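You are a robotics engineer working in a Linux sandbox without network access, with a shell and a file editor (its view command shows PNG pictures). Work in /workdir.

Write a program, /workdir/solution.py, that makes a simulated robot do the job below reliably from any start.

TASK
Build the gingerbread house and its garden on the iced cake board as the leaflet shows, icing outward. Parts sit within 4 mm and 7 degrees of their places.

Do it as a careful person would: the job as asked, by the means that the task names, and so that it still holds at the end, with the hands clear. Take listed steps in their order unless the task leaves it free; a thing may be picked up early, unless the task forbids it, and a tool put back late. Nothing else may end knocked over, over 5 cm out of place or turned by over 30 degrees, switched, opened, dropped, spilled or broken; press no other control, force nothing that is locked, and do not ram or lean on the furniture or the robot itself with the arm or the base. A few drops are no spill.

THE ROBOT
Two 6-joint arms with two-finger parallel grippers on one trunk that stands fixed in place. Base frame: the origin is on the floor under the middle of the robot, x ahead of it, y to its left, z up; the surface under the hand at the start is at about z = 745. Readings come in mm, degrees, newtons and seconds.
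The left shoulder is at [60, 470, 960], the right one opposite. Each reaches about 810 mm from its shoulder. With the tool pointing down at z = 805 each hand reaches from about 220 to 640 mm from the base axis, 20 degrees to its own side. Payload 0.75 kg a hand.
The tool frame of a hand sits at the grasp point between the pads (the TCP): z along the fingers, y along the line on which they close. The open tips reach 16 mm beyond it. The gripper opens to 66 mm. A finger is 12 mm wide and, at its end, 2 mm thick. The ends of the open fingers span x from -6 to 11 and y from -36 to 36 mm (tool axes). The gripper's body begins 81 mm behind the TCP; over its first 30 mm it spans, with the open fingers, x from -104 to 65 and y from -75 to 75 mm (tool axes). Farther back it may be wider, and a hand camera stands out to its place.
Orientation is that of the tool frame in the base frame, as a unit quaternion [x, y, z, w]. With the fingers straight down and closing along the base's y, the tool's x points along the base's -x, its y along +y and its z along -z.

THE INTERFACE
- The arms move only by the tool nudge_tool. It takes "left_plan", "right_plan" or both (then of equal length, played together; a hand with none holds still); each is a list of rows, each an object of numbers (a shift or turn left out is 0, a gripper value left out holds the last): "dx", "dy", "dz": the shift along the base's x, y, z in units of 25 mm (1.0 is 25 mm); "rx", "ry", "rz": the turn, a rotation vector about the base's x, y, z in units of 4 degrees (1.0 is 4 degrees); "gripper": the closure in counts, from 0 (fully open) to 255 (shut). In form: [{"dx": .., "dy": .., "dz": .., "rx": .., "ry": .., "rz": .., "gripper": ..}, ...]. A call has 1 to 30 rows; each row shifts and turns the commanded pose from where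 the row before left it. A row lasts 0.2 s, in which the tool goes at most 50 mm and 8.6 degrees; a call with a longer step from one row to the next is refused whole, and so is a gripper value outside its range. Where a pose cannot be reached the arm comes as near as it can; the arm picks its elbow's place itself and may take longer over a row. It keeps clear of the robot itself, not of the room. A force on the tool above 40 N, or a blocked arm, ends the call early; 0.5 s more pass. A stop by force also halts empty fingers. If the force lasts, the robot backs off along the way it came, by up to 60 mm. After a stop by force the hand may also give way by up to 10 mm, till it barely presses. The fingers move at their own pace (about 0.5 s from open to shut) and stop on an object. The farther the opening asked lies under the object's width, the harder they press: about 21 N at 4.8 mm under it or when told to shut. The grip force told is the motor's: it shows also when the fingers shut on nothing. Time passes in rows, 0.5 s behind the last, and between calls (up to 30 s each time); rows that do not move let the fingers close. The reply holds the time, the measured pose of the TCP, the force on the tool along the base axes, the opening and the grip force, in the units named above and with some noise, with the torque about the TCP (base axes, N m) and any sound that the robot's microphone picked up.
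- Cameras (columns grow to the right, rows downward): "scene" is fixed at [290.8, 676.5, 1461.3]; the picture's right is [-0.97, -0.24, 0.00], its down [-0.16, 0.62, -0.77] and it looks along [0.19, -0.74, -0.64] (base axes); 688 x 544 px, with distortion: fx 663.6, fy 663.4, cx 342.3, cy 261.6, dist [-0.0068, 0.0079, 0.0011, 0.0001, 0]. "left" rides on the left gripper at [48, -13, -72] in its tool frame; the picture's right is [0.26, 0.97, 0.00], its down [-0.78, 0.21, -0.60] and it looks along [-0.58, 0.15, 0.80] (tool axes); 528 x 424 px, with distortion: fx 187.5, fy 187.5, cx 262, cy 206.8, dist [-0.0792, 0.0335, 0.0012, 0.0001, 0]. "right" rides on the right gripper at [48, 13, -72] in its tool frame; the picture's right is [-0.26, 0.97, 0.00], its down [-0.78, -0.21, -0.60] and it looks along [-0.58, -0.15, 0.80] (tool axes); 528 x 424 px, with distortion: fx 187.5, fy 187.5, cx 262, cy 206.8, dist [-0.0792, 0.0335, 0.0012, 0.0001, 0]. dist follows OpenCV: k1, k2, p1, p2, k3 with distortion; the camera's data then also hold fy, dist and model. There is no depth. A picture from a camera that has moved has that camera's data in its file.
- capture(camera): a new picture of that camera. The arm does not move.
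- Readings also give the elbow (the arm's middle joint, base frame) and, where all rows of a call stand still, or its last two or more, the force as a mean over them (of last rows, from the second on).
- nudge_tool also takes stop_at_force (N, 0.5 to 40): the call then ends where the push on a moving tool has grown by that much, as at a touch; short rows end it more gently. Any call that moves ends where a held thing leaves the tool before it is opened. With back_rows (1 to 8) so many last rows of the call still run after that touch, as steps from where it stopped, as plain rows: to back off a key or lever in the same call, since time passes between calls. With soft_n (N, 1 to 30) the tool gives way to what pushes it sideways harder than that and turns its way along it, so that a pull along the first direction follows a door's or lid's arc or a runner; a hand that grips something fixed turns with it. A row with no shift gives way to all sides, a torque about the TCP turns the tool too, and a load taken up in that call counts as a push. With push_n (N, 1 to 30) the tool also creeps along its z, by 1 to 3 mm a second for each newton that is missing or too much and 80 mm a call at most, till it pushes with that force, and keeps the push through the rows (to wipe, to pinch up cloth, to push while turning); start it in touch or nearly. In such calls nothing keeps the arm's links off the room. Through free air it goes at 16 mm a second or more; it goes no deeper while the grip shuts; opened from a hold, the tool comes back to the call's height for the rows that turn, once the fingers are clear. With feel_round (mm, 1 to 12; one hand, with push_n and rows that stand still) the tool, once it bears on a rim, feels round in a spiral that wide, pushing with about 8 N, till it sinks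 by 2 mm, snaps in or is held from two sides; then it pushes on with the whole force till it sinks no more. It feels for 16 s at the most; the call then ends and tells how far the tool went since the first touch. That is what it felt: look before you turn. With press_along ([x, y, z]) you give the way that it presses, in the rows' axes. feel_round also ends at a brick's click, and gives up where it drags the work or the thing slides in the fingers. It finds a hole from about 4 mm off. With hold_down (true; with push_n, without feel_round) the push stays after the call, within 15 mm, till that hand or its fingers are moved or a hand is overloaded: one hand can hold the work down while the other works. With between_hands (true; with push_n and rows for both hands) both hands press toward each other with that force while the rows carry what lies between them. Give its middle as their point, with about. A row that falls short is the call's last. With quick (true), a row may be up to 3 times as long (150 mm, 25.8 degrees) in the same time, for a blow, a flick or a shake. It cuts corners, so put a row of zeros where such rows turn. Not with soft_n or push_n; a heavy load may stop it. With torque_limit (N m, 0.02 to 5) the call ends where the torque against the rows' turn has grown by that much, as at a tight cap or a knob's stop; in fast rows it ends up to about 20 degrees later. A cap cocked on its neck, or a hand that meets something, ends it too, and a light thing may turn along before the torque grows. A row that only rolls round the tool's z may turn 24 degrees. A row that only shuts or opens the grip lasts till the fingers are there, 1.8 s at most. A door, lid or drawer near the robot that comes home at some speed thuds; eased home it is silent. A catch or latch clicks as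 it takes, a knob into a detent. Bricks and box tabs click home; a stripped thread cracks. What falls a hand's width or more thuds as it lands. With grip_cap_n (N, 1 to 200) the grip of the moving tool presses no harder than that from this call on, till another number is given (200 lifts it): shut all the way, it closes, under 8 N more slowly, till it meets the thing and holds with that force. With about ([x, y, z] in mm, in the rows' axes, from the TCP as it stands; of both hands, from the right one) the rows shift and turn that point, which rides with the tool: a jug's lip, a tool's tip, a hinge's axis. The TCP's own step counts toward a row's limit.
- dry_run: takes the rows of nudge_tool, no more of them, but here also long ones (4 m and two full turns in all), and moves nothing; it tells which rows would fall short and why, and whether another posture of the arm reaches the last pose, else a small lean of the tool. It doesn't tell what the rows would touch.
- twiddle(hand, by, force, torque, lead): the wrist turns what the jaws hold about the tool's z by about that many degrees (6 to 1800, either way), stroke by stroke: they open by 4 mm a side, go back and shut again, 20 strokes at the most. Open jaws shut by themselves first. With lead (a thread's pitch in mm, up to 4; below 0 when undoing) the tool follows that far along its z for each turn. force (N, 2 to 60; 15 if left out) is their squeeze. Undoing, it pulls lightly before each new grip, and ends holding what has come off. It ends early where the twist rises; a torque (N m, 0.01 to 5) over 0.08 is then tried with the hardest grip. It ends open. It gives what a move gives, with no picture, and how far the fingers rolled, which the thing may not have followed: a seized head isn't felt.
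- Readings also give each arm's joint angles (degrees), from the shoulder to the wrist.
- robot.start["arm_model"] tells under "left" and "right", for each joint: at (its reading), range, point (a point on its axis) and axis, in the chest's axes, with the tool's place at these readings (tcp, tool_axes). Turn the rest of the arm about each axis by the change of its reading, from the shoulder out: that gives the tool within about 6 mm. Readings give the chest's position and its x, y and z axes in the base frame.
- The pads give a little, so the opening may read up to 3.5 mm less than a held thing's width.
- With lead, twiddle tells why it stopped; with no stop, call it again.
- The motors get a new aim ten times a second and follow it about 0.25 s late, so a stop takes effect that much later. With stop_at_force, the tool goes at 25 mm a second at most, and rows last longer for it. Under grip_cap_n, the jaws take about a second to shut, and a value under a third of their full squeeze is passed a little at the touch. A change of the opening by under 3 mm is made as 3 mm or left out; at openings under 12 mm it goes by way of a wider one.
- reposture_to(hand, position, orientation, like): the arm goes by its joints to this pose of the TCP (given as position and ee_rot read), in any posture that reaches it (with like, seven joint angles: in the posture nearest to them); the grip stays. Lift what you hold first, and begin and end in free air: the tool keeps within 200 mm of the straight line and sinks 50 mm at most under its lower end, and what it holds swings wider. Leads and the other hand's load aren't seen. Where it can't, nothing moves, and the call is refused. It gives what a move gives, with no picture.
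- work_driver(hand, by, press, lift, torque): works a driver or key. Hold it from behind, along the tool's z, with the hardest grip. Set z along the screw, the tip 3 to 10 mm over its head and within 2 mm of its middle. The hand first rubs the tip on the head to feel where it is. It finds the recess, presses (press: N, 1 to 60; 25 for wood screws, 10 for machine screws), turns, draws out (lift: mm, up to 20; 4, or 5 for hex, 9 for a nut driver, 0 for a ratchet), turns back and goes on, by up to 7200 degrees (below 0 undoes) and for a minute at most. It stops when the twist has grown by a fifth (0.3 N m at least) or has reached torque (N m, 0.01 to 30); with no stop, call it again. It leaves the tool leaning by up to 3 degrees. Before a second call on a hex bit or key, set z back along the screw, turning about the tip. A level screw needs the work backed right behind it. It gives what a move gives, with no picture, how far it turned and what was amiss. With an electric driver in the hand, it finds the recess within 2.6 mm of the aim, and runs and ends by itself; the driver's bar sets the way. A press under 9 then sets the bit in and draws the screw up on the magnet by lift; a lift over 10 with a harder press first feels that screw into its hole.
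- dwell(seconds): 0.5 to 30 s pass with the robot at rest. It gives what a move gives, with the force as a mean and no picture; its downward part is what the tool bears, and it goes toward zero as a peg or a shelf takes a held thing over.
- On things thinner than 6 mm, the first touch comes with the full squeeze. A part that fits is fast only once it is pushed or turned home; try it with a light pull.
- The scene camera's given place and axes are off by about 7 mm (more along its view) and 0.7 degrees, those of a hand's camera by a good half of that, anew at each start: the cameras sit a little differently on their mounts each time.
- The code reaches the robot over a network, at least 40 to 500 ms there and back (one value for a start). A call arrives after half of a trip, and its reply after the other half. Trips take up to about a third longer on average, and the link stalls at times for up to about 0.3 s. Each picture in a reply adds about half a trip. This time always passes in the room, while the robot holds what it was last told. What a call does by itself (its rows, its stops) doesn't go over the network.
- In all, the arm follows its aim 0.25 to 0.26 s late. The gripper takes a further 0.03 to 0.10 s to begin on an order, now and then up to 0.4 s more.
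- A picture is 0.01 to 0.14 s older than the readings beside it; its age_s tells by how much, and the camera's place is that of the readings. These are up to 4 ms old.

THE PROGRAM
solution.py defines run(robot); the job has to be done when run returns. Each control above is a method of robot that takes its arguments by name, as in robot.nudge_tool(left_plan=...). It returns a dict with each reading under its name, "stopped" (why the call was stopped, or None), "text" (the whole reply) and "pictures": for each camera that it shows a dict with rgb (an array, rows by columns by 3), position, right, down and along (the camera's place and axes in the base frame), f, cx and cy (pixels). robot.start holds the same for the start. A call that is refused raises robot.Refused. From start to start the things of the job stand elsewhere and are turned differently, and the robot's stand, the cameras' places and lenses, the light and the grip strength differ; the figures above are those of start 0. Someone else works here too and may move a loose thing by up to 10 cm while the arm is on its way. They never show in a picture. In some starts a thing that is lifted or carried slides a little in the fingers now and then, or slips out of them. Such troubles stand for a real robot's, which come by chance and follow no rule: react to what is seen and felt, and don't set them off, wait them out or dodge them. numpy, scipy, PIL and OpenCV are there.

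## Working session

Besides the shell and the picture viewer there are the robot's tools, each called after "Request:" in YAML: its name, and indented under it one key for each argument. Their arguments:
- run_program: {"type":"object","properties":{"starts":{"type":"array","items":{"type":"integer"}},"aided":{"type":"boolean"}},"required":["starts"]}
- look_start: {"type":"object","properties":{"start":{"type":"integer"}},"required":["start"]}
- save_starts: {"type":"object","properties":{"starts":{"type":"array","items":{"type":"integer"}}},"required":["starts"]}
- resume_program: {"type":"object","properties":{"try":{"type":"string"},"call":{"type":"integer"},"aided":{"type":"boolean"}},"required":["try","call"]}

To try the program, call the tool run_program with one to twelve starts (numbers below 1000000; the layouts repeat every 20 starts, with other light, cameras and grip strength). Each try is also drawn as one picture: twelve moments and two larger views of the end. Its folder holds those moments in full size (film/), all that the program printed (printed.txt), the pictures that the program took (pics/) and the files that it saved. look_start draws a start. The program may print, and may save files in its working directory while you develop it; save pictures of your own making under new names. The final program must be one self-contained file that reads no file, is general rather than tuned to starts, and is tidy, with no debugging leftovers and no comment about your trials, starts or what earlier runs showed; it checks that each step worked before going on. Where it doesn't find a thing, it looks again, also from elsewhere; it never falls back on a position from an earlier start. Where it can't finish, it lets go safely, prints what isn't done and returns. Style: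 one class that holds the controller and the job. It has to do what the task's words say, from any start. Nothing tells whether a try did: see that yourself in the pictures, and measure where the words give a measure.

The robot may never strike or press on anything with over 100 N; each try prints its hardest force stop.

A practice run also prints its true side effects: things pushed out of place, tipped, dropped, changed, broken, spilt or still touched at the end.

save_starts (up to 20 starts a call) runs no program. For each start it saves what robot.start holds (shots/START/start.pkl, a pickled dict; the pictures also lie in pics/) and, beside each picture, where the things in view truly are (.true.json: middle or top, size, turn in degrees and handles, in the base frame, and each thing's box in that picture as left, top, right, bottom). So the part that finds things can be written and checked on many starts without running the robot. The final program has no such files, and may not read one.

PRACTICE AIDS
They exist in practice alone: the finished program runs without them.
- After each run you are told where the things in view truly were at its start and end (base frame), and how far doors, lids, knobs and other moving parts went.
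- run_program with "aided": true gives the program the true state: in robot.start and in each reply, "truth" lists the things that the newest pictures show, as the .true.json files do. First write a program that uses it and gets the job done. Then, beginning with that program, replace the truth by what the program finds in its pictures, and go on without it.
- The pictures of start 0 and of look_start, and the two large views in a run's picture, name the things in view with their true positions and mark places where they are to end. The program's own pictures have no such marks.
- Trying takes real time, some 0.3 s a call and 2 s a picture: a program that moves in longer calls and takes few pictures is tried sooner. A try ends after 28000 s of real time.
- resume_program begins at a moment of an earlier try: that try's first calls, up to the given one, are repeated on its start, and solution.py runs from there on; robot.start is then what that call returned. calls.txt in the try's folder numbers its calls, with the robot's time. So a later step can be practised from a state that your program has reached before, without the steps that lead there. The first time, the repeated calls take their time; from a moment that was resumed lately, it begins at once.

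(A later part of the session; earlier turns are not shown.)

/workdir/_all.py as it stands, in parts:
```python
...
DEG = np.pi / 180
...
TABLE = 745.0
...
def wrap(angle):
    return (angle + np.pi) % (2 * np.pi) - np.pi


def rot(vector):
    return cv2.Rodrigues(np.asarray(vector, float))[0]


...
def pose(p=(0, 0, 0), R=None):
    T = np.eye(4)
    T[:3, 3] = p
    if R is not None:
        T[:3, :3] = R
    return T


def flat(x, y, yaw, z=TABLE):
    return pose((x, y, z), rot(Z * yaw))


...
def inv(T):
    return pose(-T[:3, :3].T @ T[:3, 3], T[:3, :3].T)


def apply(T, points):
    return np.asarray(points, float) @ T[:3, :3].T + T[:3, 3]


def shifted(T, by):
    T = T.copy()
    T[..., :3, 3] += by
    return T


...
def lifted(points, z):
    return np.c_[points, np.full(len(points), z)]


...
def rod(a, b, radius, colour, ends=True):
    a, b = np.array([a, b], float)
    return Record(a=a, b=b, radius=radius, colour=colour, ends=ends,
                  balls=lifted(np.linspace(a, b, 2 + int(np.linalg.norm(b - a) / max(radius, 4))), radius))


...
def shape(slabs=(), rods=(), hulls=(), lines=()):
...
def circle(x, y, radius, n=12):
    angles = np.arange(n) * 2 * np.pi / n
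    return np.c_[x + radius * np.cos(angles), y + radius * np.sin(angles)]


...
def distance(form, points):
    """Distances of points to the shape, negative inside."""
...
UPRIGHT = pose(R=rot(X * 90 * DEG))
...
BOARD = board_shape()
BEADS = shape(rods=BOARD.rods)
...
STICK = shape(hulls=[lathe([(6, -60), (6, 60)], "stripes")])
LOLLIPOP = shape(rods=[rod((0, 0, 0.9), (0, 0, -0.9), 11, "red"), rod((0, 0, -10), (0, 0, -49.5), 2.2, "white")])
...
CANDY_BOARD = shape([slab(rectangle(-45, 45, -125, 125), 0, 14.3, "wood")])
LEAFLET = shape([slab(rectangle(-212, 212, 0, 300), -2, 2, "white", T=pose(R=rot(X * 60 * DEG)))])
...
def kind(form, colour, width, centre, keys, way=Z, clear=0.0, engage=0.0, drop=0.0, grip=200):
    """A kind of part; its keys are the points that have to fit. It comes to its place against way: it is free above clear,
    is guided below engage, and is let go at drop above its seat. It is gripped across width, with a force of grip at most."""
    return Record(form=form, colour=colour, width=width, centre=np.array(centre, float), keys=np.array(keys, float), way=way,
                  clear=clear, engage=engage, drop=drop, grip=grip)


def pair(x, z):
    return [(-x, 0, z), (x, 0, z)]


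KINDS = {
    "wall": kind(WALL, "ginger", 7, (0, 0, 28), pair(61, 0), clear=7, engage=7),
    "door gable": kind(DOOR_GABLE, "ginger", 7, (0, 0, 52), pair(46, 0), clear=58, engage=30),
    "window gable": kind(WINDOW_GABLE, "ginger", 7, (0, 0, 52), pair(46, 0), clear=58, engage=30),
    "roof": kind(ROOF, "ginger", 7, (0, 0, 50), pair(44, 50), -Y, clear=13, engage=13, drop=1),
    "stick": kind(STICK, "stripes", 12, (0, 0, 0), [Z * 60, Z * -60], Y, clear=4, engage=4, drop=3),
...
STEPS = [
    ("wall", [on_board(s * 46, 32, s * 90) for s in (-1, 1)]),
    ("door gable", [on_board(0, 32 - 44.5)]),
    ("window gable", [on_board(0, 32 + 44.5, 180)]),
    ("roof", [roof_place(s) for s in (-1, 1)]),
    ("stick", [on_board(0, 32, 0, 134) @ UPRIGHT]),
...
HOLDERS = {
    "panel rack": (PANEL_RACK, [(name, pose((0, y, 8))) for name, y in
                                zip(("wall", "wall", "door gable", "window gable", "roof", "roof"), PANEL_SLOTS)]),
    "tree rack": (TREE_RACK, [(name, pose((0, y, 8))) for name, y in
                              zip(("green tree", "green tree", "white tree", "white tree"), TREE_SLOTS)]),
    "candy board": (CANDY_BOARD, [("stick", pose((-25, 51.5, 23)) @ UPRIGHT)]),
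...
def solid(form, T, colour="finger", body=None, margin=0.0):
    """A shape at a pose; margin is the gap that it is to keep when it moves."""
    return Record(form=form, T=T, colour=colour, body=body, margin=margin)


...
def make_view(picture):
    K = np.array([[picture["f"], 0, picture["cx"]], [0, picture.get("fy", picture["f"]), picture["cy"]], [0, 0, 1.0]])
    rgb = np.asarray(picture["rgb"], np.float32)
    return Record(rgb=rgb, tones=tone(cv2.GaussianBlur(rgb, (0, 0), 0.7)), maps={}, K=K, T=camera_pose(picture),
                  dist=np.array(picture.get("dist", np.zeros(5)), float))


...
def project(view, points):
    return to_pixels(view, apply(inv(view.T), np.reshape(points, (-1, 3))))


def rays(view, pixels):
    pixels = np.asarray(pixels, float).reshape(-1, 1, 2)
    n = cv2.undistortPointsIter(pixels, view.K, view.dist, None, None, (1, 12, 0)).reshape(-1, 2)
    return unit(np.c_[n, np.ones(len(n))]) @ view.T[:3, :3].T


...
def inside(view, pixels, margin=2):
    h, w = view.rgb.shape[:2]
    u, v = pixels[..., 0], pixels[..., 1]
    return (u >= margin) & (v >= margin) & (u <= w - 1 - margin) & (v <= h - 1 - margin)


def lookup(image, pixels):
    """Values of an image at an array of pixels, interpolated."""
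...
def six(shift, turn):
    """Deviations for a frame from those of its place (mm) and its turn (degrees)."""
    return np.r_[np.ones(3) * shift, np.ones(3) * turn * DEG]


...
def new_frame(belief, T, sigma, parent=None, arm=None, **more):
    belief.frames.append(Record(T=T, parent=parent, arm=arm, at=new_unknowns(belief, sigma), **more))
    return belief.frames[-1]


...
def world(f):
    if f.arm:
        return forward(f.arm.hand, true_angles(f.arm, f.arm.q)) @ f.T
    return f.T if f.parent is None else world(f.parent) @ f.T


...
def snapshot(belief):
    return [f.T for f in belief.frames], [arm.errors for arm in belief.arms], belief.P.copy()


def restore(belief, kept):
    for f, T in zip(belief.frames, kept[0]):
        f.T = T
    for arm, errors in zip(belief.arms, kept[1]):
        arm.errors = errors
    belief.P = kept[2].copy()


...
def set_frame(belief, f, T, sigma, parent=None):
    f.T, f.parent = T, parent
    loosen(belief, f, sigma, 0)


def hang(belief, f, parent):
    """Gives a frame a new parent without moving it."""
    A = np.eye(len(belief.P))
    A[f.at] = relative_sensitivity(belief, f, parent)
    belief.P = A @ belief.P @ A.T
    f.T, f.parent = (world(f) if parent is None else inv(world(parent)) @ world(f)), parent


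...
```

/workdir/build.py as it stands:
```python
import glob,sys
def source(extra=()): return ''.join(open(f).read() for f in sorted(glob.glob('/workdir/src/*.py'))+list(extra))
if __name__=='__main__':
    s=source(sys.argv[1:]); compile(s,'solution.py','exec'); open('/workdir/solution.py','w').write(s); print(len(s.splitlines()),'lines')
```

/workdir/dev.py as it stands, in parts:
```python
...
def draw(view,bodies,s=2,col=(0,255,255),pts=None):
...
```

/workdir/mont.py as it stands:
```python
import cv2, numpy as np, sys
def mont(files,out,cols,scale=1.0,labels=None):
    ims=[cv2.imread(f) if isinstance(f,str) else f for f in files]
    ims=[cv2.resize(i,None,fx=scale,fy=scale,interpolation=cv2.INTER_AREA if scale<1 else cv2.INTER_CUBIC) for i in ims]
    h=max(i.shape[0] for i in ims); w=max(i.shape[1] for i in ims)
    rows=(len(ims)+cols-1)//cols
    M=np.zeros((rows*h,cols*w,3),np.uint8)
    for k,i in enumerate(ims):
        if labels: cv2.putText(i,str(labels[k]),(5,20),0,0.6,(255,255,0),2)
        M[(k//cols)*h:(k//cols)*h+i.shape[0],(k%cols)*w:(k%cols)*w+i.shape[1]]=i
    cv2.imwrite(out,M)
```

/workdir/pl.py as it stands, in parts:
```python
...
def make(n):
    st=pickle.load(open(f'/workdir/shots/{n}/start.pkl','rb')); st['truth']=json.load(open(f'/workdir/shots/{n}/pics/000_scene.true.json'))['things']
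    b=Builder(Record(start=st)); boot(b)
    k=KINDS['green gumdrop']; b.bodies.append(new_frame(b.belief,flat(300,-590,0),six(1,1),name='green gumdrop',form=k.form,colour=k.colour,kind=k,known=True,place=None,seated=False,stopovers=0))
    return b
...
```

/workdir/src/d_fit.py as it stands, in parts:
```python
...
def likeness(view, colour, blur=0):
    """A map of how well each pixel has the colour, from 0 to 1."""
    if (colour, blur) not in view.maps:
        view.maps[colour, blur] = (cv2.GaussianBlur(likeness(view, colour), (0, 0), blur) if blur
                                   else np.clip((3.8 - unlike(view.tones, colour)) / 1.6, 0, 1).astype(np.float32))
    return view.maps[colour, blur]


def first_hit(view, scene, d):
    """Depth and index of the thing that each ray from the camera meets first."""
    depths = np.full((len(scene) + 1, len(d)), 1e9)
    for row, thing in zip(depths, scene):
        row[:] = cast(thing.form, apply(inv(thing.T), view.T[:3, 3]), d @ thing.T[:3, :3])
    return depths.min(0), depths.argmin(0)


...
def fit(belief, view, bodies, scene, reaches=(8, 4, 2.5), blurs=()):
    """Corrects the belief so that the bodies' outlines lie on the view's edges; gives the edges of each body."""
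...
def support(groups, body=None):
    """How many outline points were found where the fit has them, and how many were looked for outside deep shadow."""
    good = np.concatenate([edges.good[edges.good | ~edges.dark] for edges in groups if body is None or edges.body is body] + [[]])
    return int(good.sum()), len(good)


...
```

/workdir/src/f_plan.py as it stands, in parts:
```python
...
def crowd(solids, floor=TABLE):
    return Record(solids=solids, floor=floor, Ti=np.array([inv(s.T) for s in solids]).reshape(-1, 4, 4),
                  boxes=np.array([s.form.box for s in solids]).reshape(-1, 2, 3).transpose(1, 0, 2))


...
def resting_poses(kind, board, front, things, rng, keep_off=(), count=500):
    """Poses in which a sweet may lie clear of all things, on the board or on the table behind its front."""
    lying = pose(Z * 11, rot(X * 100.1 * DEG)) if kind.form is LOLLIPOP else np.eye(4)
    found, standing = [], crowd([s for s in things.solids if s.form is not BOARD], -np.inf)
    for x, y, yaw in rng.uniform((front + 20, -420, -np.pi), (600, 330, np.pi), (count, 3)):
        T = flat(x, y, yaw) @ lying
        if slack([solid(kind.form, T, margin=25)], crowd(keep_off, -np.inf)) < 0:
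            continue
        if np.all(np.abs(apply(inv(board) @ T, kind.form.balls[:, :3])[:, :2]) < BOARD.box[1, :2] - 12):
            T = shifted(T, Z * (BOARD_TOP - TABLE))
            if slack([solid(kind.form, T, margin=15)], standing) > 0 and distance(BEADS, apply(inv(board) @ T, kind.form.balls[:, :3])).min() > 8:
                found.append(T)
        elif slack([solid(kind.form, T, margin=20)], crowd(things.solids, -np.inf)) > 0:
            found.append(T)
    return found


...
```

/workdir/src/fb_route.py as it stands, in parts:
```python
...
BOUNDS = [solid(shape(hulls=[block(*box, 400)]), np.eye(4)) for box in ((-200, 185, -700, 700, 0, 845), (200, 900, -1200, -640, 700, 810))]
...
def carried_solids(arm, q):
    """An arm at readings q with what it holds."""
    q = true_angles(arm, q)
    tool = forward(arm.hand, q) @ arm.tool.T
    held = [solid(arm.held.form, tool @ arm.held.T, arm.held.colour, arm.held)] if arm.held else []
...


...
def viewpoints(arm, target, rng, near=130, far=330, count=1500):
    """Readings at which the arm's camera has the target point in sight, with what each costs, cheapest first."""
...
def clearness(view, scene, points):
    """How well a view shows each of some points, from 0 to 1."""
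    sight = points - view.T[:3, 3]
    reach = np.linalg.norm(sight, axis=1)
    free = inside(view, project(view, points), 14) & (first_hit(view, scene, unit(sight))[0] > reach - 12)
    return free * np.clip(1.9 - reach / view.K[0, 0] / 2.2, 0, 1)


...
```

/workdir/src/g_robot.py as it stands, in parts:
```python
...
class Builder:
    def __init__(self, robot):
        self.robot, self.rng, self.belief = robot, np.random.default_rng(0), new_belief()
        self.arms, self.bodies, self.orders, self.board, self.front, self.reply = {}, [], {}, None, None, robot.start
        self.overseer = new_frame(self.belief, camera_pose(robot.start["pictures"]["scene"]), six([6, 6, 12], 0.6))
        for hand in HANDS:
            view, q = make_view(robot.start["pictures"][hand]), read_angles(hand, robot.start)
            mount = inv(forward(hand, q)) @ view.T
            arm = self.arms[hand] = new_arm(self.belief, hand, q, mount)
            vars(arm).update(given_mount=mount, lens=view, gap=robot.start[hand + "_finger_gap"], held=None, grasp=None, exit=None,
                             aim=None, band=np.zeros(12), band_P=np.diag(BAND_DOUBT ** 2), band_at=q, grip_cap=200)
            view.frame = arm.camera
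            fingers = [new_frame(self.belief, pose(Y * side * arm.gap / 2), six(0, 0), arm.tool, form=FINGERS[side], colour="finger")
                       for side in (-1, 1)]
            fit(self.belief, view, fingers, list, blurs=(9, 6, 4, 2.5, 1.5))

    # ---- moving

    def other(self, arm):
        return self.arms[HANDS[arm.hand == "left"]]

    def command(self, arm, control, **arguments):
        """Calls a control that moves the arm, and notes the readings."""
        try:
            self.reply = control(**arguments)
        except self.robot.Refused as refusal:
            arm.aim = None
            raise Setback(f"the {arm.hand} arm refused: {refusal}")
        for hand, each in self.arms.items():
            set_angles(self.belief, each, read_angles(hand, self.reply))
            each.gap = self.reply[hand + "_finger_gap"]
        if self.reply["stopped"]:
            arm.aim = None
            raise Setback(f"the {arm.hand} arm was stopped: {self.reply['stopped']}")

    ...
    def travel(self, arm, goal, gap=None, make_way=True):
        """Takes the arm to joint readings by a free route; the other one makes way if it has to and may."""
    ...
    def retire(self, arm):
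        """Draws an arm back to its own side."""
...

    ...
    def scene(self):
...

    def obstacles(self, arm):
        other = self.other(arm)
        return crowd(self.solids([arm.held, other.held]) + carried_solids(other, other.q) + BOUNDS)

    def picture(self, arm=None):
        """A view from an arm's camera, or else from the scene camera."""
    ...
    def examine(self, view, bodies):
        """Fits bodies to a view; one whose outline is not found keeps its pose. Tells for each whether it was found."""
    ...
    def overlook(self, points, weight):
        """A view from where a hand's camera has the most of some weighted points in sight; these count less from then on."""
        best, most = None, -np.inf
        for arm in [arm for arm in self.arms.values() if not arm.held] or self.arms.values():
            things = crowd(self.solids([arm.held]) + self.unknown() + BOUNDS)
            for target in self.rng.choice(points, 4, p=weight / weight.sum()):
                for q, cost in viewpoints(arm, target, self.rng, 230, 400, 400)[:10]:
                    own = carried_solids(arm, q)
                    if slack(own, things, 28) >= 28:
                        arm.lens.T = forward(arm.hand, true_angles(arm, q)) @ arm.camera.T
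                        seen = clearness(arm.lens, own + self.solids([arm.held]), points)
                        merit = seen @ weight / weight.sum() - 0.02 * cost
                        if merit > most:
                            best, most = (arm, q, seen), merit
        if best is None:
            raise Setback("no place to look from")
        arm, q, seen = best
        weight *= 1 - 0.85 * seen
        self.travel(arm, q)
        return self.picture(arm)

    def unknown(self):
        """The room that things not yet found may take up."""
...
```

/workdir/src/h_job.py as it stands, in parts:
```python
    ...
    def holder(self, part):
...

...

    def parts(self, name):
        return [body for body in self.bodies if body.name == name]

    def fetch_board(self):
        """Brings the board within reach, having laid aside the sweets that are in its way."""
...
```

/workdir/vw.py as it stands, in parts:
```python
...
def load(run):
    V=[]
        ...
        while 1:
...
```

View /workdir/v/o.png

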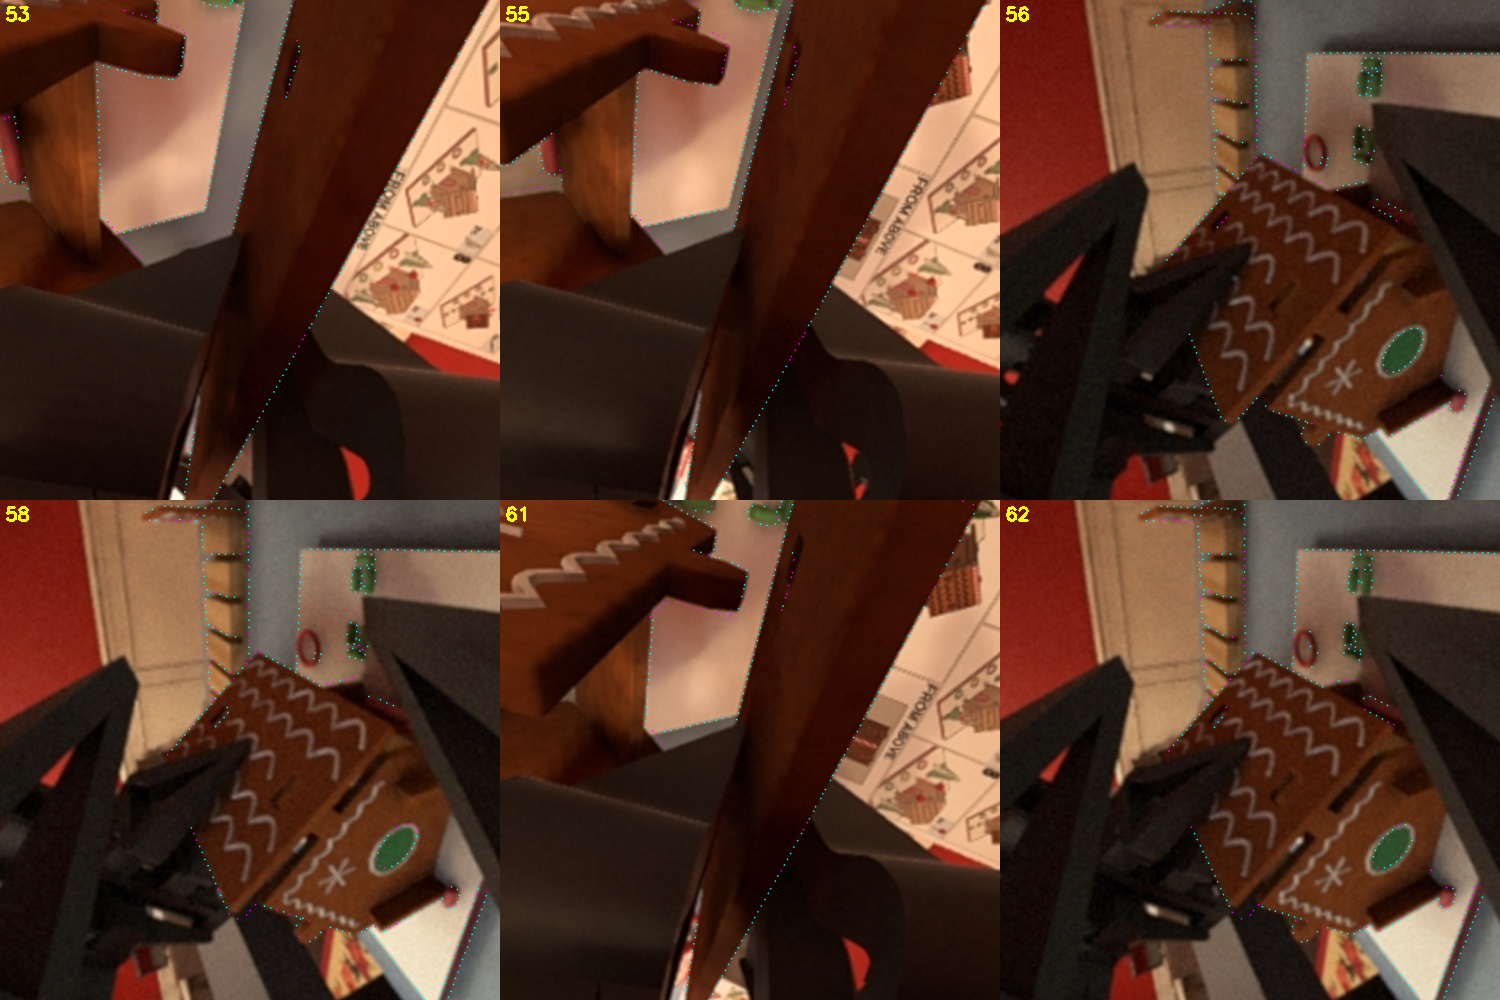

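```bash
cd /workdir && cat > src/e_find.py <<'E'
# ---------------------------------------------------------------- finding things anywhere on the table
# A probe holds, for each colour of a thing, points that have it and points beside them that do not.

AREA = np.array([(235, -615), (790, 450)])


def make_probe(solids, rng, count=45):
    pieces = [(s, family, piece) for s in solids for family in ("slabs", "rods", "hulls") for piece in getattr(s.form, family)]
    probe = {}
    for colour in sorted({piece.colour for _, _, piece in pieces}):
        own = [(s.T, shape(**{family: [piece]})) for s, family, piece in pieces if piece.colour == colour]
        within = []
        for T, form in own:
            a, b = rng.choice(form.balls[:, :3], (2, max(len(form.balls), 300 // len(own))))
            within.append(apply(T, a + (b - a) * rng.uniform(0, 1, (len(a), 1))))
        within = rng.choice(np.concatenate(within), 1500)
        beside = within + rng.normal(0, 18, within.shape) * [1, 1, 0]
        gap = np.min([distance(form, apply(inv(T), beside)) for T, form in own], 0)
        probe[colour] = within[:count], rng.choice(beside[(gap > 5) & (gap < 22)], count)
    return probe


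def explained(view, scene, step=4):
    """A coarse map of the colours of known things in a view."""
    h, w = view.rgb.shape[:2]
    pixels = np.stack(np.meshgrid(np.arange(step // 2, w, step), np.arange(step // 2, h, step)), -1)
    hit = first_hit(view, scene, rays(view, pixels))[1].reshape(pixels.shape[:2])
    return np.array(["print" if s.form is LEAFLET else s.colour for s in scene] + [""])[hit]


def open_map(view, known, colour):
    """Where a view may show a thing of that colour: not on known things, unless they can bear it."""
    taken = ~np.isin(known, ("", "wood", "icing")) | (known == colour)
    return 1 - cv2.resize(cv2.dilate(taken.astype(np.float32), np.ones((3, 3))), view.rgb.shape[1::-1])


def spot(view, probe, known, level, rng, area=AREA, count=16000):
    """The places (x, y, yaw) in an area at which a probe fits a view best, each with its score from 0 to 1."""
    def scores(places, blur):
        c, s, total = np.cos(places[:, 2:]), np.sin(places[:, 2:]), 0
        for colour, (within, beside) in probe.items():
            x, y, z = np.r_[within, beside][::1 + (len(places) > 5000)].T
            points = np.stack([places[:, :1] + c * x - s * y, places[:, 1:2] + s * x + c * y, level(places)[:, None] + z], -1)
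            uv = project(view, points).reshape(len(places), -1, 2)
            values = lookup(cv2.GaussianBlur(images[colour], (0, 0), blur), uv)
            has, lacks = np.array_split(np.where(inside(view, uv), values, 0), 2, 1)
            total = total + has.mean(1) - lacks.mean(1)
        return total / len(probe)

    images = {colour: likeness(view, "red" if colour == "stripes" else colour) * open_map(view, known, colour) for colour in probe}
    radius = max(np.linalg.norm(within[:, :2], axis=1).max() for within, _ in probe.values())
    places = rng.uniform(np.r_[area[0], -np.pi], np.r_[area[1], np.pi], (count, 3))
    for blur, spread, kept in ((6, 12, 120), (4, 8, 60), (3, 5, 30), (2, 3, 20), (1.2, 2, 12), (1, 0, 8)):
        score = scores(places, min(blur, radius / 6))
        order, best = np.argsort(-score)[:3000], []
        while len(order) and len(best) < kept:
            best.append(order[0])
            gap = places[order] - places[order[0]]
            order = order[np.hypot(gap[:, 0], gap[:, 1]) + np.abs(wrap(gap[:, 2])) * radius * (radius > 20) > 28]
        found = list(zip(places[best], score[best]))
        trials = places[best] + rng.normal(0, spread, (2400 // kept, len(best), 3)) * [1, 1, 1.3 / radius]
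        places = np.r_[places[best], trials.reshape(-1, 3)]
        places = places[np.all((places[:, :2] >= area[0]) & (places[:, :2] <= area[1]), 1)]
    return found


def lying_poses(form):
    """The poses in which a thing rests on a level top."""
    if form is LOLLIPOP:
        return [pose(Z * 11, rot(X * 100.1 * DEG))]
    if form is STICK:
        return [shifted(UPRIGHT, Z * 6)]
    if any(form is kind.form for kind in KINDS.values()) and form.slabs:
        return [pose(Z * 3.5, rot(X * side * 90 * DEG)) @ pose(-form.middle) for side in (-1, 1)]
    return [pose(-Z * form.box[0, 2].round())]


E
python - <<'E'
g=open('/workdir/src/g_robot.py').read()
g=g.replace('''            fit(self.belief, view, fingers, list, blurs=(9, 6, 4, 2.5, 1.5))
''','''            fit(self.belief, view, fingers, list, blurs=(9, 6, 4, 2.5, 1.5))
        self.board = self.add_body("board", BOARD, "icing")
        self.add_body("leaflet", LEAFLET, "white")
        for name, (form, contents) in HOLDERS.items():
            base = self.add_body(name, form, "wood")
            for part, T in contents:
                self.add_body(part, KINDS[part].form, KINDS[part].colour, base, T)
        for name, places in STEPS:
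            for _ in places[len(self.parts(name)):]:
                self.add_body(name, KINDS[name].form, KINDS[name].colour)

    def add_body(self, name, form, colour, parent=None, T=np.eye(4)):
        sigma = six([2, 0.6, 0.3], [1.5, 0.2, 0.4]) if form.slabs else six([3, 0.5, 4], [0.3, 3, 0])
        self.bodies.append(new_frame(self.belief, T, sigma, parent, name=name, form=form, colour=colour, kind=KINDS.get(name),
                                     known=False, last=None, refuted=[], seated=False, place=None, stopovers=0))
        return self.bodies[-1]

    def parts(self, name):
        return [body for body in self.bodies if body.name == name]
''')
g=g.replace("self.arms, self.bodies, self.orders, self.board, self.front, self.reply = {}, [], {}, None, None, robot.start","self.arms, self.bodies, self.orders, self.front, self.reply = {}, [], {}, None, robot.start")
g=g.replace("viewpoints(arm, target, self.rng, 230, 400, 400)[:10]","viewpoints(arm, target, self.rng, 170, 400, 400)[:40:4]")
g+='''
    # ---- finding

    def family(self, body):
        return [body] + [other for other in self.bodies if other.parent is body]

    def lose(self, body):
        """Notes that a thing, with all that it bears, is no longer where it was."""
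        hang(self.belief, body, None)
        body.last, body.refuted, body.seated, body.place = world(body)[:3, 3], [], False, None
        for member in self.family(body):
            member.known = False

    def level(self, places):
        """The height of what bears things at some places."""
        z = np.full(len(places), TABLE)
        for s in self.solids():
            if s.form is BOARD or s.form is CANDY_BOARD:
                p, top = apply(inv(s.T), lifted(places[:, :2], 0)), s.form.slabs[0].box[1]
                z[np.all(np.abs(p[:, :2]) < top[:2], 1)] = s.T[2, 3] + top[2]
        return z

    def try_pose(self, view, body, T):
        """Fits a missing thing to a view from pose T on; tells how well, and leaves the belief changed."""
        upright = np.abs(T[2, :3]) > 0.9
        set_frame(self.belief, body, T, six(np.where(upright, 1.2, 40), np.where(upright, 20, 0.3)))
        groups = fit(self.belief, view, self.family(body), self.scene, (8, 5, 4, 2.5))
        good, sought = support(groups)
        if body.form is LOLLIPOP and groups:
            stem = groups[0].good[groups[0].colours == "white"]
            good = min(good, int(sought * stem.sum() / max(len(stem), 14) * 1.3))
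        return good, sought

    def seek(self, view, body):
        """Looks for a missing thing in a view; gives the places of which only a closer look can tell."""
        known = explained(view, self.scene() + [solid(BEADS, world(self.board), "pink")] * self.board.known)
        area = AREA if body.last is None else np.clip(body.last[:2] + np.array([[-260], [260]]), *AREA)
        found, doubtful, best, most = [], [], None, 0
        for rest in lying_poses(body.form):
            solids = [solid(member.form, rest if member is body else rest @ member.T) for member in self.family(body)]
            found += [(score, flat(*place, self.level(place[None])[0]) @ rest)
                      for place, score in spot(view, make_probe(solids, self.rng), known, self.level, self.rng, area)]
        found.sort(key=lambda pair: -pair[0])
        for member in self.family(body):
            member.known = True
        for score, T in found[:5]:
            if score < max(0.1, found[0][0] / 2):
                break
            if body.kind and np.linalg.norm(T[:3, 3] - view.T[:3, 3]) / view.K[0, 0] > 1.5:
                doubtful += [T[:3, 3]] * all(np.linalg.norm(T[:3, 3] - p) > 25 for p in body.refuted)
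                continue
            kept = snapshot(self.belief)
            good, sought = self.try_pose(view, body, T)
            if good >= max(0.62 * sought, 11 if body.kind else 60) and 2 * good - sought > most:
                best, most = snapshot(self.belief), 2 * good - sought
            elif sought >= 14 and good < 0.5 * sought:
                body.refuted.append(T[:3, 3])
            restore(self.belief, kept)
        if best:
            restore(self.belief, best)
        for member in self.family(body):
            member.known = best is not None
        view.T = world(view.frame)
        return [] if best else doubtful

    def missing(self):
        """The things to look for; a red gumdrop is told from the lollipops only once these are known."""
        lost = [body for body in self.bodies if not body.known and (body.parent is None or body.parent.known)]
        return [body for body in lost if body.name != "red gumdrop" or not any(other.form is LOLLIPOP for other in lost)]

    def find_missing(self, looks=14):
        """Looks from the scene camera and then from ever new places, till all things are found."""
        points = lifted(np.mgrid[250:780:35, -600:440:35].reshape(2, -1).T, TABLE + 15)
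        unseen, leads = np.ones(len(points)), np.zeros(len(points))
        for body in self.missing():
            if body.last is not None:
                unseen += 20 * (np.linalg.norm((points - body.last)[:, :2], axis=1) < 130)
        for look in range(looks):
            if not self.missing():
                return
            if look == 0:
                for arm in self.arms.values():
                    self.retire(arm)
                view, seen = self.picture(), np.zeros(len(points))
            else:
                view, seen = self.overlook(points, unseen + leads)
            unseen, leads = unseen * (1 - 0.85 * seen), leads * (1 - seen)
            self.examine(view, [s.body for s in self.solids() if not self.holder(s.body)])
            for body in self.bodies:
                if any(body is other for other in self.missing()):
                    for p in self.seek(view, body):
                        leads[np.argmin(np.linalg.norm(points - p, axis=1))] = 150
'''
g=g.replace('''"""A view from where a hand's camera has the most of some weighted points in sight; these count less from then on."""''','''"""A view from where a hand's camera has the most of some weighted points in sight, and how well it shows each."""''')
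g=g.replace('''        weight *= 1 - 0.85 * seen
        self.travel(arm, q)
        return self.picture(arm)''','''        self.travel(arm, q)
        return self.picture(arm), seen''')
g=g.replace("crowd(self.solids([arm.held, other.held]) + carried_solids(other, other.q) + BOUNDS)","crowd(self.solids([arm.held, other.held]) + carried_solids(other, other.q) + self.unknown() + BOUNDS)")
open('/workdir/src/g_robot.py','w').write(g)
r=open('/workdir/src/fb_route.py').read()
r=r.replace("np.clip(1.9 - reach / view.K[0, 0] / 2.2, 0, 1)","np.clip(1.8 - reach / view.K[0, 0] / 1.6, 0, 1)")
open('/workdir/src/fb_route.py','w').write(r)
s=open('/workdir/src/h_job.py').read()
s=s.replace('''    def parts(self, name):
        return [body for body in self.bodies if body.name == name]

''','')
open('/workdir/src/h_job.py','w').write(s)
f=open('/workdir/src/f_plan.py').read()
f=f.replace("    lying = pose(Z * 11, rot(X * 100.1 * DEG)) if kind.form is LOLLIPOP else np.eye(4)\n","").replace("flat(x, y, yaw) @ lying\n","flat(x, y, yaw) @ lying_poses(kind.form)[0]\n")
open('/workdir/src/f_plan.py','w').write(f)
E
cat > t25.py <<'E'
"finder on the start's scene picture"
from dev import *
import time,t12
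ims=[]
for n in map(int,sys.argv[1:]):
    st=pickle.load(open(f'/workdir/shots/{n}/start.pkl','rb')); b=Builder(Record(start=st)); v=make_view(st['pictures']['scene']); v.frame=b.overseer; t0=time.process_time(); out=[]; L=[]
    tp=b.try_pose
    def spy(*a): r=tp(*a); L.append('%d/%d'%r); return r
    b.try_pose=spy; pts=[]
    for x in b.bodies:
        if any(x is o for o in b.missing()):
            L.clear(); d=b.seek(v,x); pts+=d
            out.append(x.name[:3]+('+' if x.known else '-')+(' '.join(L[:3]) if L else '?%d'%len(d)))
    print(n,'%.0fs'%(time.process_time()-t0),' | '.join(out),flush=True)
    im=draw(v,[(s.form,s.T) for s in b.solids()],1)
    for u in project(v,np.array(pts)) if pts else []: cv2.circle(im,tuple(map(int,u)),11,(255,0,255),1)
    ims.append(cv2.putText(im,str(n),(5,20),0,.7,(0,255,255),2))
mont(ims[:4],'v/o.png',2)
E
OMP_NUM_THREADS=1 python t25.py 0 1 2 3; cat o1.txt | awk 'NR%5==2 || NR%5==3'
```

```text
0 9s boa+405/452 404/454 403/454 | lea-45/253 44/189 31/190 | pan+286/461 427/467 186/437 | tre+130/146 129/145 137/154 | can-22/54 22/56 22/57 | lol-12/28 12/26 12/29 | lol-9/30 11/26 11/27 | yel-0/0 0/0 0/0 | gre-?5
1 7s boa+238/259 230/251 61/197 | lea-23/166 20/161 33/152 | pan-24/310 36/307 47/310 | tre+114/126 114/127 45/129 | can+38/89 91/144 44/139 | lol-?5 | lol-?5 | yel-?5 | gre-?5
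2 7s boa+249/299 248/295 248/298 | lea-50/199 56/184 69/203 | pan-29/314 12/83 8/79 | tre+130/142 134/144 48/150 | can-69/144 55/138 50/146 | lol-?5 | lol-?5 | yel-?5 | gre-?5
3 7s boa-33/209 45/216 13/179 | lea-41/85 36/87 20/128 | pan-15/117 9/110 17/183 | tre+78/85 76/84 77/84 | can+64/72 30/98 66/75 | lol-?5 | lol-?5 | yel-?5 | gre-?5
 -90 400   0 ro l1.0 l2.5 | gr r0.4 l0.4 | wh r1.1 l1.1 | lo r0.0 l0.0 | re l0.0 | ye r0.3 | gr r0.0
 -90 450   0 ro l1.0 r2.6 | gr r0.4 l0.4 | wh r1.5 l1.5 | lo r0.0 l0.0 | re l0.0 | ye r0.3 | gr r0.0
 -60 400   0 ro r1.0 r2.7 | gr l0.4 r0.4 | wh r1.5 l1.0 | lo l0.1 r0.0 | re l0.0 | ye r0.3 | gr r0.0
 -60 450   0 ro r1.2 r2.7 | gr r0.4 l0.4 | wh l1.1 r1.0 | lo r0.0 l0.0 | re l0.0 | ye r0.3 | gr r0.0
 -30 400   0 ro l1.0 r2.6 | gr r3.7 l0.4 | wh r1.2 l1.1 | lo r0.1 r0.0 | re l0.0 | ye r0.3 | gr r0.0
 -30 450   0 ro r1.3 l2.6 | gr -9.9 l0.4 | wh l1.0 r1.0 | lo r0.1 r0.0 | re r0.1 | ye r0.3 | gr r0.0
   0 400   0 ro l1.0 r2.6 | gr -9.9 l0.4 | wh r1.1 l1.1 | lo r0.4 r0.2 | re r0.0 | ye r0.3 | gr r0.0
   0 450   0 ro l1.0 r2.6 | gr -9.9 l0.4 | wh r1.8 r1.3 | lo r0.1 r0.0 | re r0.0 | ye r0.3 | gr r0.1
  30 400   0 ro l1.0 l2.7 | gr -9.9 r0.4 | wh l1.6 r1.1 | lo r0.1 r0.1 | re r0.0 | ye r0.3 | gr r0.4
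  30 450   0 ro l1.0 l2.7 | gr -9.9 r0.4 | wh l1.7 l1.1 | lo r0.1 r0.1 | re r0.0 | ye r0.3 | gr r0.8
  60 400   0 ro l1.0 l2.5 | gr l0.4 r0.4 | wh l1.6 r1.1 | lo r0.6 r0.1 | re r0.0 | ye r0.3 | gr r2.2
  60 450   0 ro l1.0 r2.5 | gr l1.7 r0.4 | wh l1.9 r1.1 | lo r0.6 r0.1 | re r0.0 | ye r0.7 | gr -9.9
  90 400   0 ro l1.0 l2.7 | gr l0.4 r0.4 | wh l1.3 r1.3 | lo l0.7 r0.6 | re r0.1 | ye l2.3 | gr l0.6
  90 450   0 ro r1.0 r2.7 | gr l0.4 r0.4 | wh l1.5 r1.5 | lo -9.9 r1.2 | re r0.4 | ye -9.9 | gr l0.4
```

```bash
cd /workdir && grep -E "^ +(-30|0|30) " o1.txt | cut -c1-62
```

```text
 -30 350   0 ro r1.0 r2.5 | gr l0.4 r0.4 | wh l1.6 r1.5 | lo r
 -30 400   0 ro l1.0 r2.6 | gr r3.7 l0.4 | wh r1.2 l1.1 | lo r
 -30 450   0 ro r1.3 l2.6 | gr -9.9 l0.4 | wh l1.0 r1.0 | lo r
 -30 400 -70 ro r1.0 l2.6 | gr r0.4 l0.4 | wh r1.2 r1.1 | lo r
 -30 400  70 ro r1.4 l2.6 | gr -9.9 l0.4 | wh l1.1 r1.1 | lo r
   0 350   0 ro l1.0 r2.6 | gr r3.6 l0.4 | wh l1.5 r1.2 | lo r
   0 400   0 ro l1.0 r2.6 | gr -9.9 l0.4 | wh r1.1 l1.1 | lo r
   0 450   0 ro l1.0 r2.6 | gr -9.9 l0.4 | wh r1.8 r1.3 | lo r
   0 400 -70 ro r1.3 l2.6 | gr r4.1 r0.4 | wh r1.2 r1.1 | lo r
   0 400  70 ro l1.0 r2.6 | gr -9.9 l0.4 | wh l1.6 r1.1 | lo r
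  30 350   0 ro l1.0 r2.6 | gr l3.4 r0.4 | wh l1.4 r1.1 | lo r
  30 400   0 ro l1.0 l2.7 | gr -9.9 r0.4 | wh l1.6 r1.1 | lo r
  30 450   0 ro l1.0 l2.7 | gr -9.9 r0.4 | wh l1.7 l1.1 | lo r
  30 400 -70 ro l1.2 l2.7 | gr -9.9 r0.4 | wh l2.7 r1.1 | lo r
  30 400  70 ro l1.0 l2.5 | gr l0.6 l0.4 | wh l1.6 r1.1 | lo r
```

View /workdir/v/o.png

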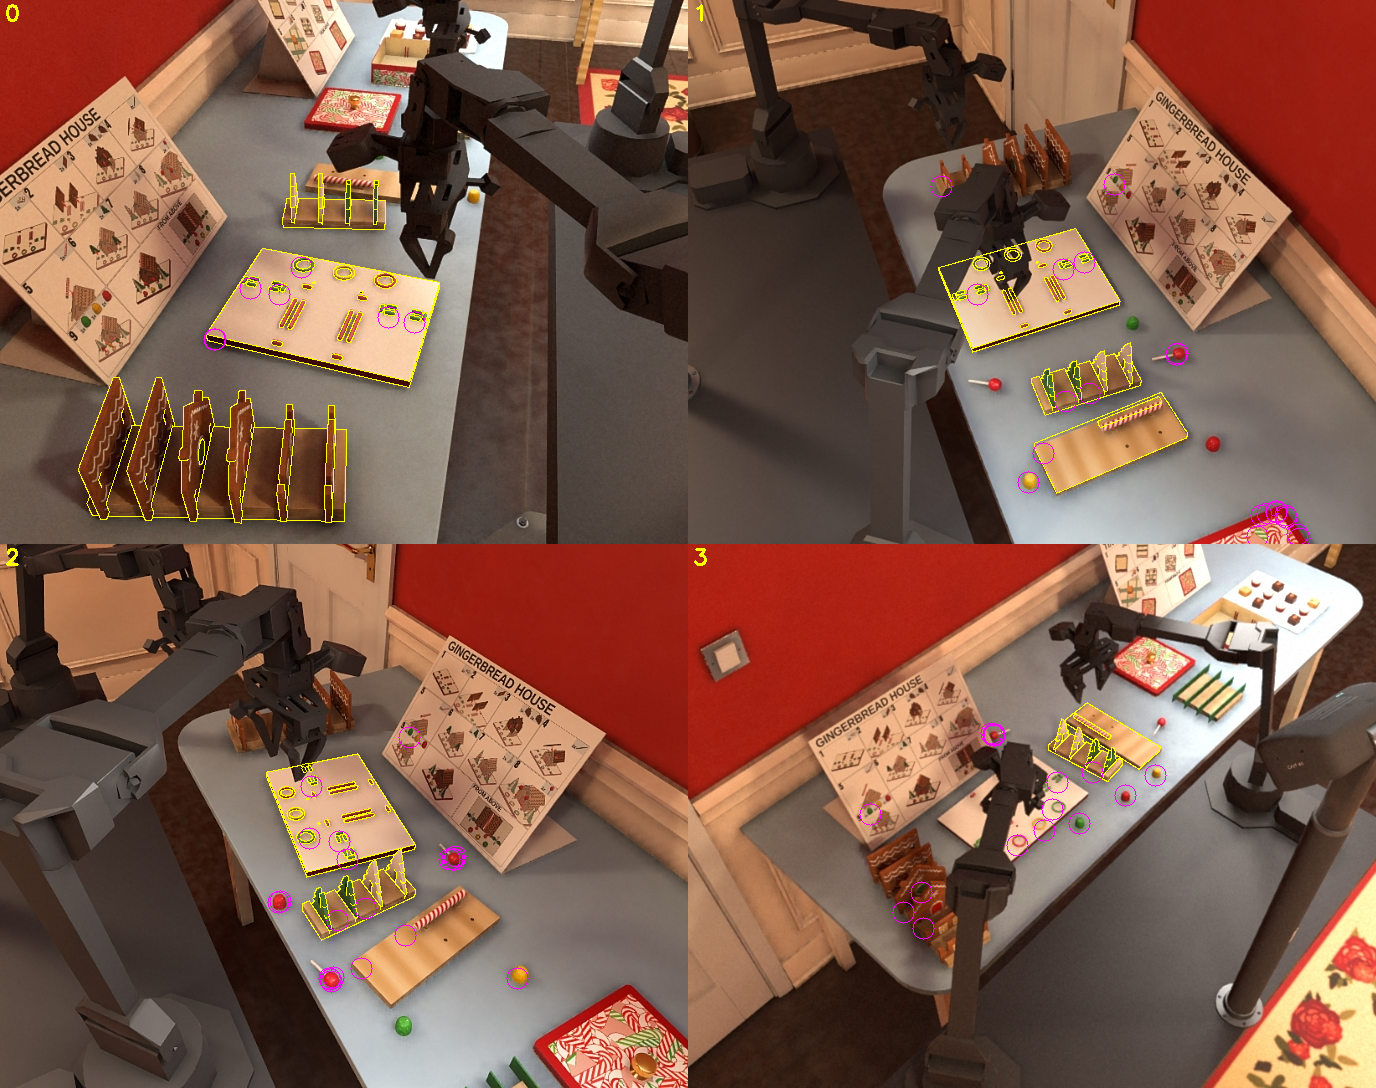

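```bash
cd /workdir && cat > t26.py <<'E'
from dev import *
P={0:[(20,170,110,300),(110,130,170,260)],1:[(1150-688,130,1230-688,280)],2:[(430,690-544,540,800-544)],3:[(850-688,710-544,960-688,770-544)]}
for n,R in P.items():
    st=pickle.load(open(f'/workdir/shots/{n}/start.pkl','rb')); v=make_view(st['pictures']['scene'])
    t=np.concatenate([v.tones[y0:y1,x0:x1].reshape(-1,3) for x0,y0,x1,y1 in R]); t=t[t[:,2]>np.median(t[:,2])-.1]
    print(n,np.percentile(t,[5,50,95],axis=0).T.ravel())
v=make_view(pickle.load(open(f'/workdir/shots/2/start.pkl','rb'))['pictures']['scene'])
for name,(x,y) in dict(wains=(620,790-544),floor=(200,950-544),floor2=(270,1060-544),table=(560,930-544),rack=(245,735-544),stand=(530,840-544)).items(): print(name,v.tones[y,x])
E
python t26.py
```

```text
0 [ 0.24  0.27  0.29 -0.3  -0.27 -0.23  5.04  5.17  5.21]
1 [ 0.24  0.28  0.34 -0.3  -0.26 -0.21  4.84  5.03  5.16]
2 [ 0.25  0.28  0.32 -0.28 -0.24 -0.21  4.94  5.09  5.18]
3 [ 0.25  0.27  0.31 -0.29 -0.26 -0.23  5.08  5.22  5.29]
wains [ 0.35 -0.31  4.87]
floor [ 0.16 -0.07  4.14]
floor2 [ 0.37 -0.21  3.71]
table [ 0.11 -0.04  4.81]
rack [ 0.63 -0.55  4.04]
stand [ 0.31 -0.15  4.55]
```

```bash
cd /workdir && python - <<'E'
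e=open('src/e_find.py').read()
a=e.index("        within = []"); b=e.index("        gap = np.min")
e=e[:a]+'''        pairs = []
        for T, form in own:
            a, b = rng.choice(apply(T, form.balls[:, :3]), (2, max(len(form.balls), 300 // len(own))))
            broad = np.linalg.eigh(np.cov(a.T) + np.diag([40, 40, 0]))[1][:, 1:]
            within = a + (b - a) * rng.uniform(0, 1, (len(a), 1))
            pairs.append(np.stack([within, a + rng.normal(0, 16, (len(a), 2)) @ broad.T], 1))
        within, beside = rng.choice(np.concatenate(pairs), 1200).transpose(1, 0, 2)
'''+e[b:]
e=e.replace('''def make_probe(''','''NEAR_BEADS = shape(rods=[rod(r.a, r.b, r.radius + 4, r.colour) for r in BEADS.rods])


def make_probe(''').replace("(790, 450)])\n\n\nNEAR","(790, 450)])\nNEAR")
open('src/e_find.py','w').write(e)
g=open('src/g_robot.py').read()
g=g.replace('solid(BEADS, world(self.board), "pink")','solid(NEAR_BEADS, world(self.board), "pink")')
g=g.replace('''        area = AREA if body.last is None else np.clip(body.last[:2] + np.array([[-260], [260]]), *AREA)
''','''        area = AREA + np.array([[1], [-1]]) * (0 if body.kind else 60) + np.array([[0, 0], [90, 0]]) * (body.form is LEAFLET)
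        area = area if body.last is None else np.clip(body.last[:2] + np.array([[-260], [260]]), *area)
''')
open('src/g_robot.py','w').write(g)
E
(OMP_NUM_THREADS=1 python t25.py 10 11 12 13 14 15 16 17 18 19 >o2.txt &  sleep 3; OMP_NUM_THREADS=1 python t25.py 1 2 4 5 0 3 6 7 8 9 > o1.txt; wait); cat o1.txt o2.txt | sed 's/| lol.*//' | sed -E 's/([0-9]+\/[0-9]+) [0-9\/]+ ([0-9\/]+) /\1 /g'
```

```text
1 8s boa+244/265 | lea-111/183 | pan-9/63 | tre+111/127 | can+97/145 
2 8s boa+247/296 | lea-107/197 | pan-40/317 | tre+130/142 | can+71/144 
4 6s boa-24/251 | lea+98/159 | pan-10/57 | tre+117/132 | can+107/113 
5 6s boa-13/300 | lea-44/150 | pan+30/77 | tre+79/91 | can+68/97 
0 7s boa+407/454 | lea+30/218 | pan+435/478 | tre+129/146 | can-38/177 
3 8s boa+121/144 | lea-30/96 | pan-27/104 | tre+76/83 | can+61/70 
6 7s boa-31/300 | lea+217/217 | pan+268/297 | tre+94/103 | can+21/102 
7 6s boa+173/187 | lea-38/113 | pan-16/226 | tre+74/88 | can+90/113 
8 7s boa+289/342 | lea-43/214 | pan+125/222 | tre+154/163 | can+99/122 
9 7s boa+132/146 | lea-21/133 | pan-42/111 | tre+76/84 | can+76/97 
10 8s boa-24/384 | lea-31/104 | pan-15/126 | tre+101/112 | can+98/133 
11 7s boa-39/380 | lea+28/149 | pan+102/287 | tre-50/66 | can-18/77 
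12 7s boa+285/305 | lea-21/204 | pan-25/83 | tre+131/137 | can+114/147 
13 6s boa+274/294 | lea-49/173 | pan-10/60 | tre+139/150 | can+93/134 
14 6s boa+220/288 | lea-42/125 | pan-15/55 | tre+94/101 | can+96/125 
15 6s boa-14/260 | lea-73/123 | pan+126/175 | tre+77/90 | can+88/100 
16 8s boa+306/332 | lea-98/172 | pan+24/69 | tre+163/175 | can+115/147 
17 7s boa-21/279 | lea-86/178 | pan+253/265 | tre-39/121 | can+63/89 
18 7s boa-24/296 | lea-40/143 | pan-18/208 | tre+77/90 | can+73/94 
19 6s boa-17/253 | lea+28/128 | pan-29/91 | tre+66/69 | can+78/101 
```

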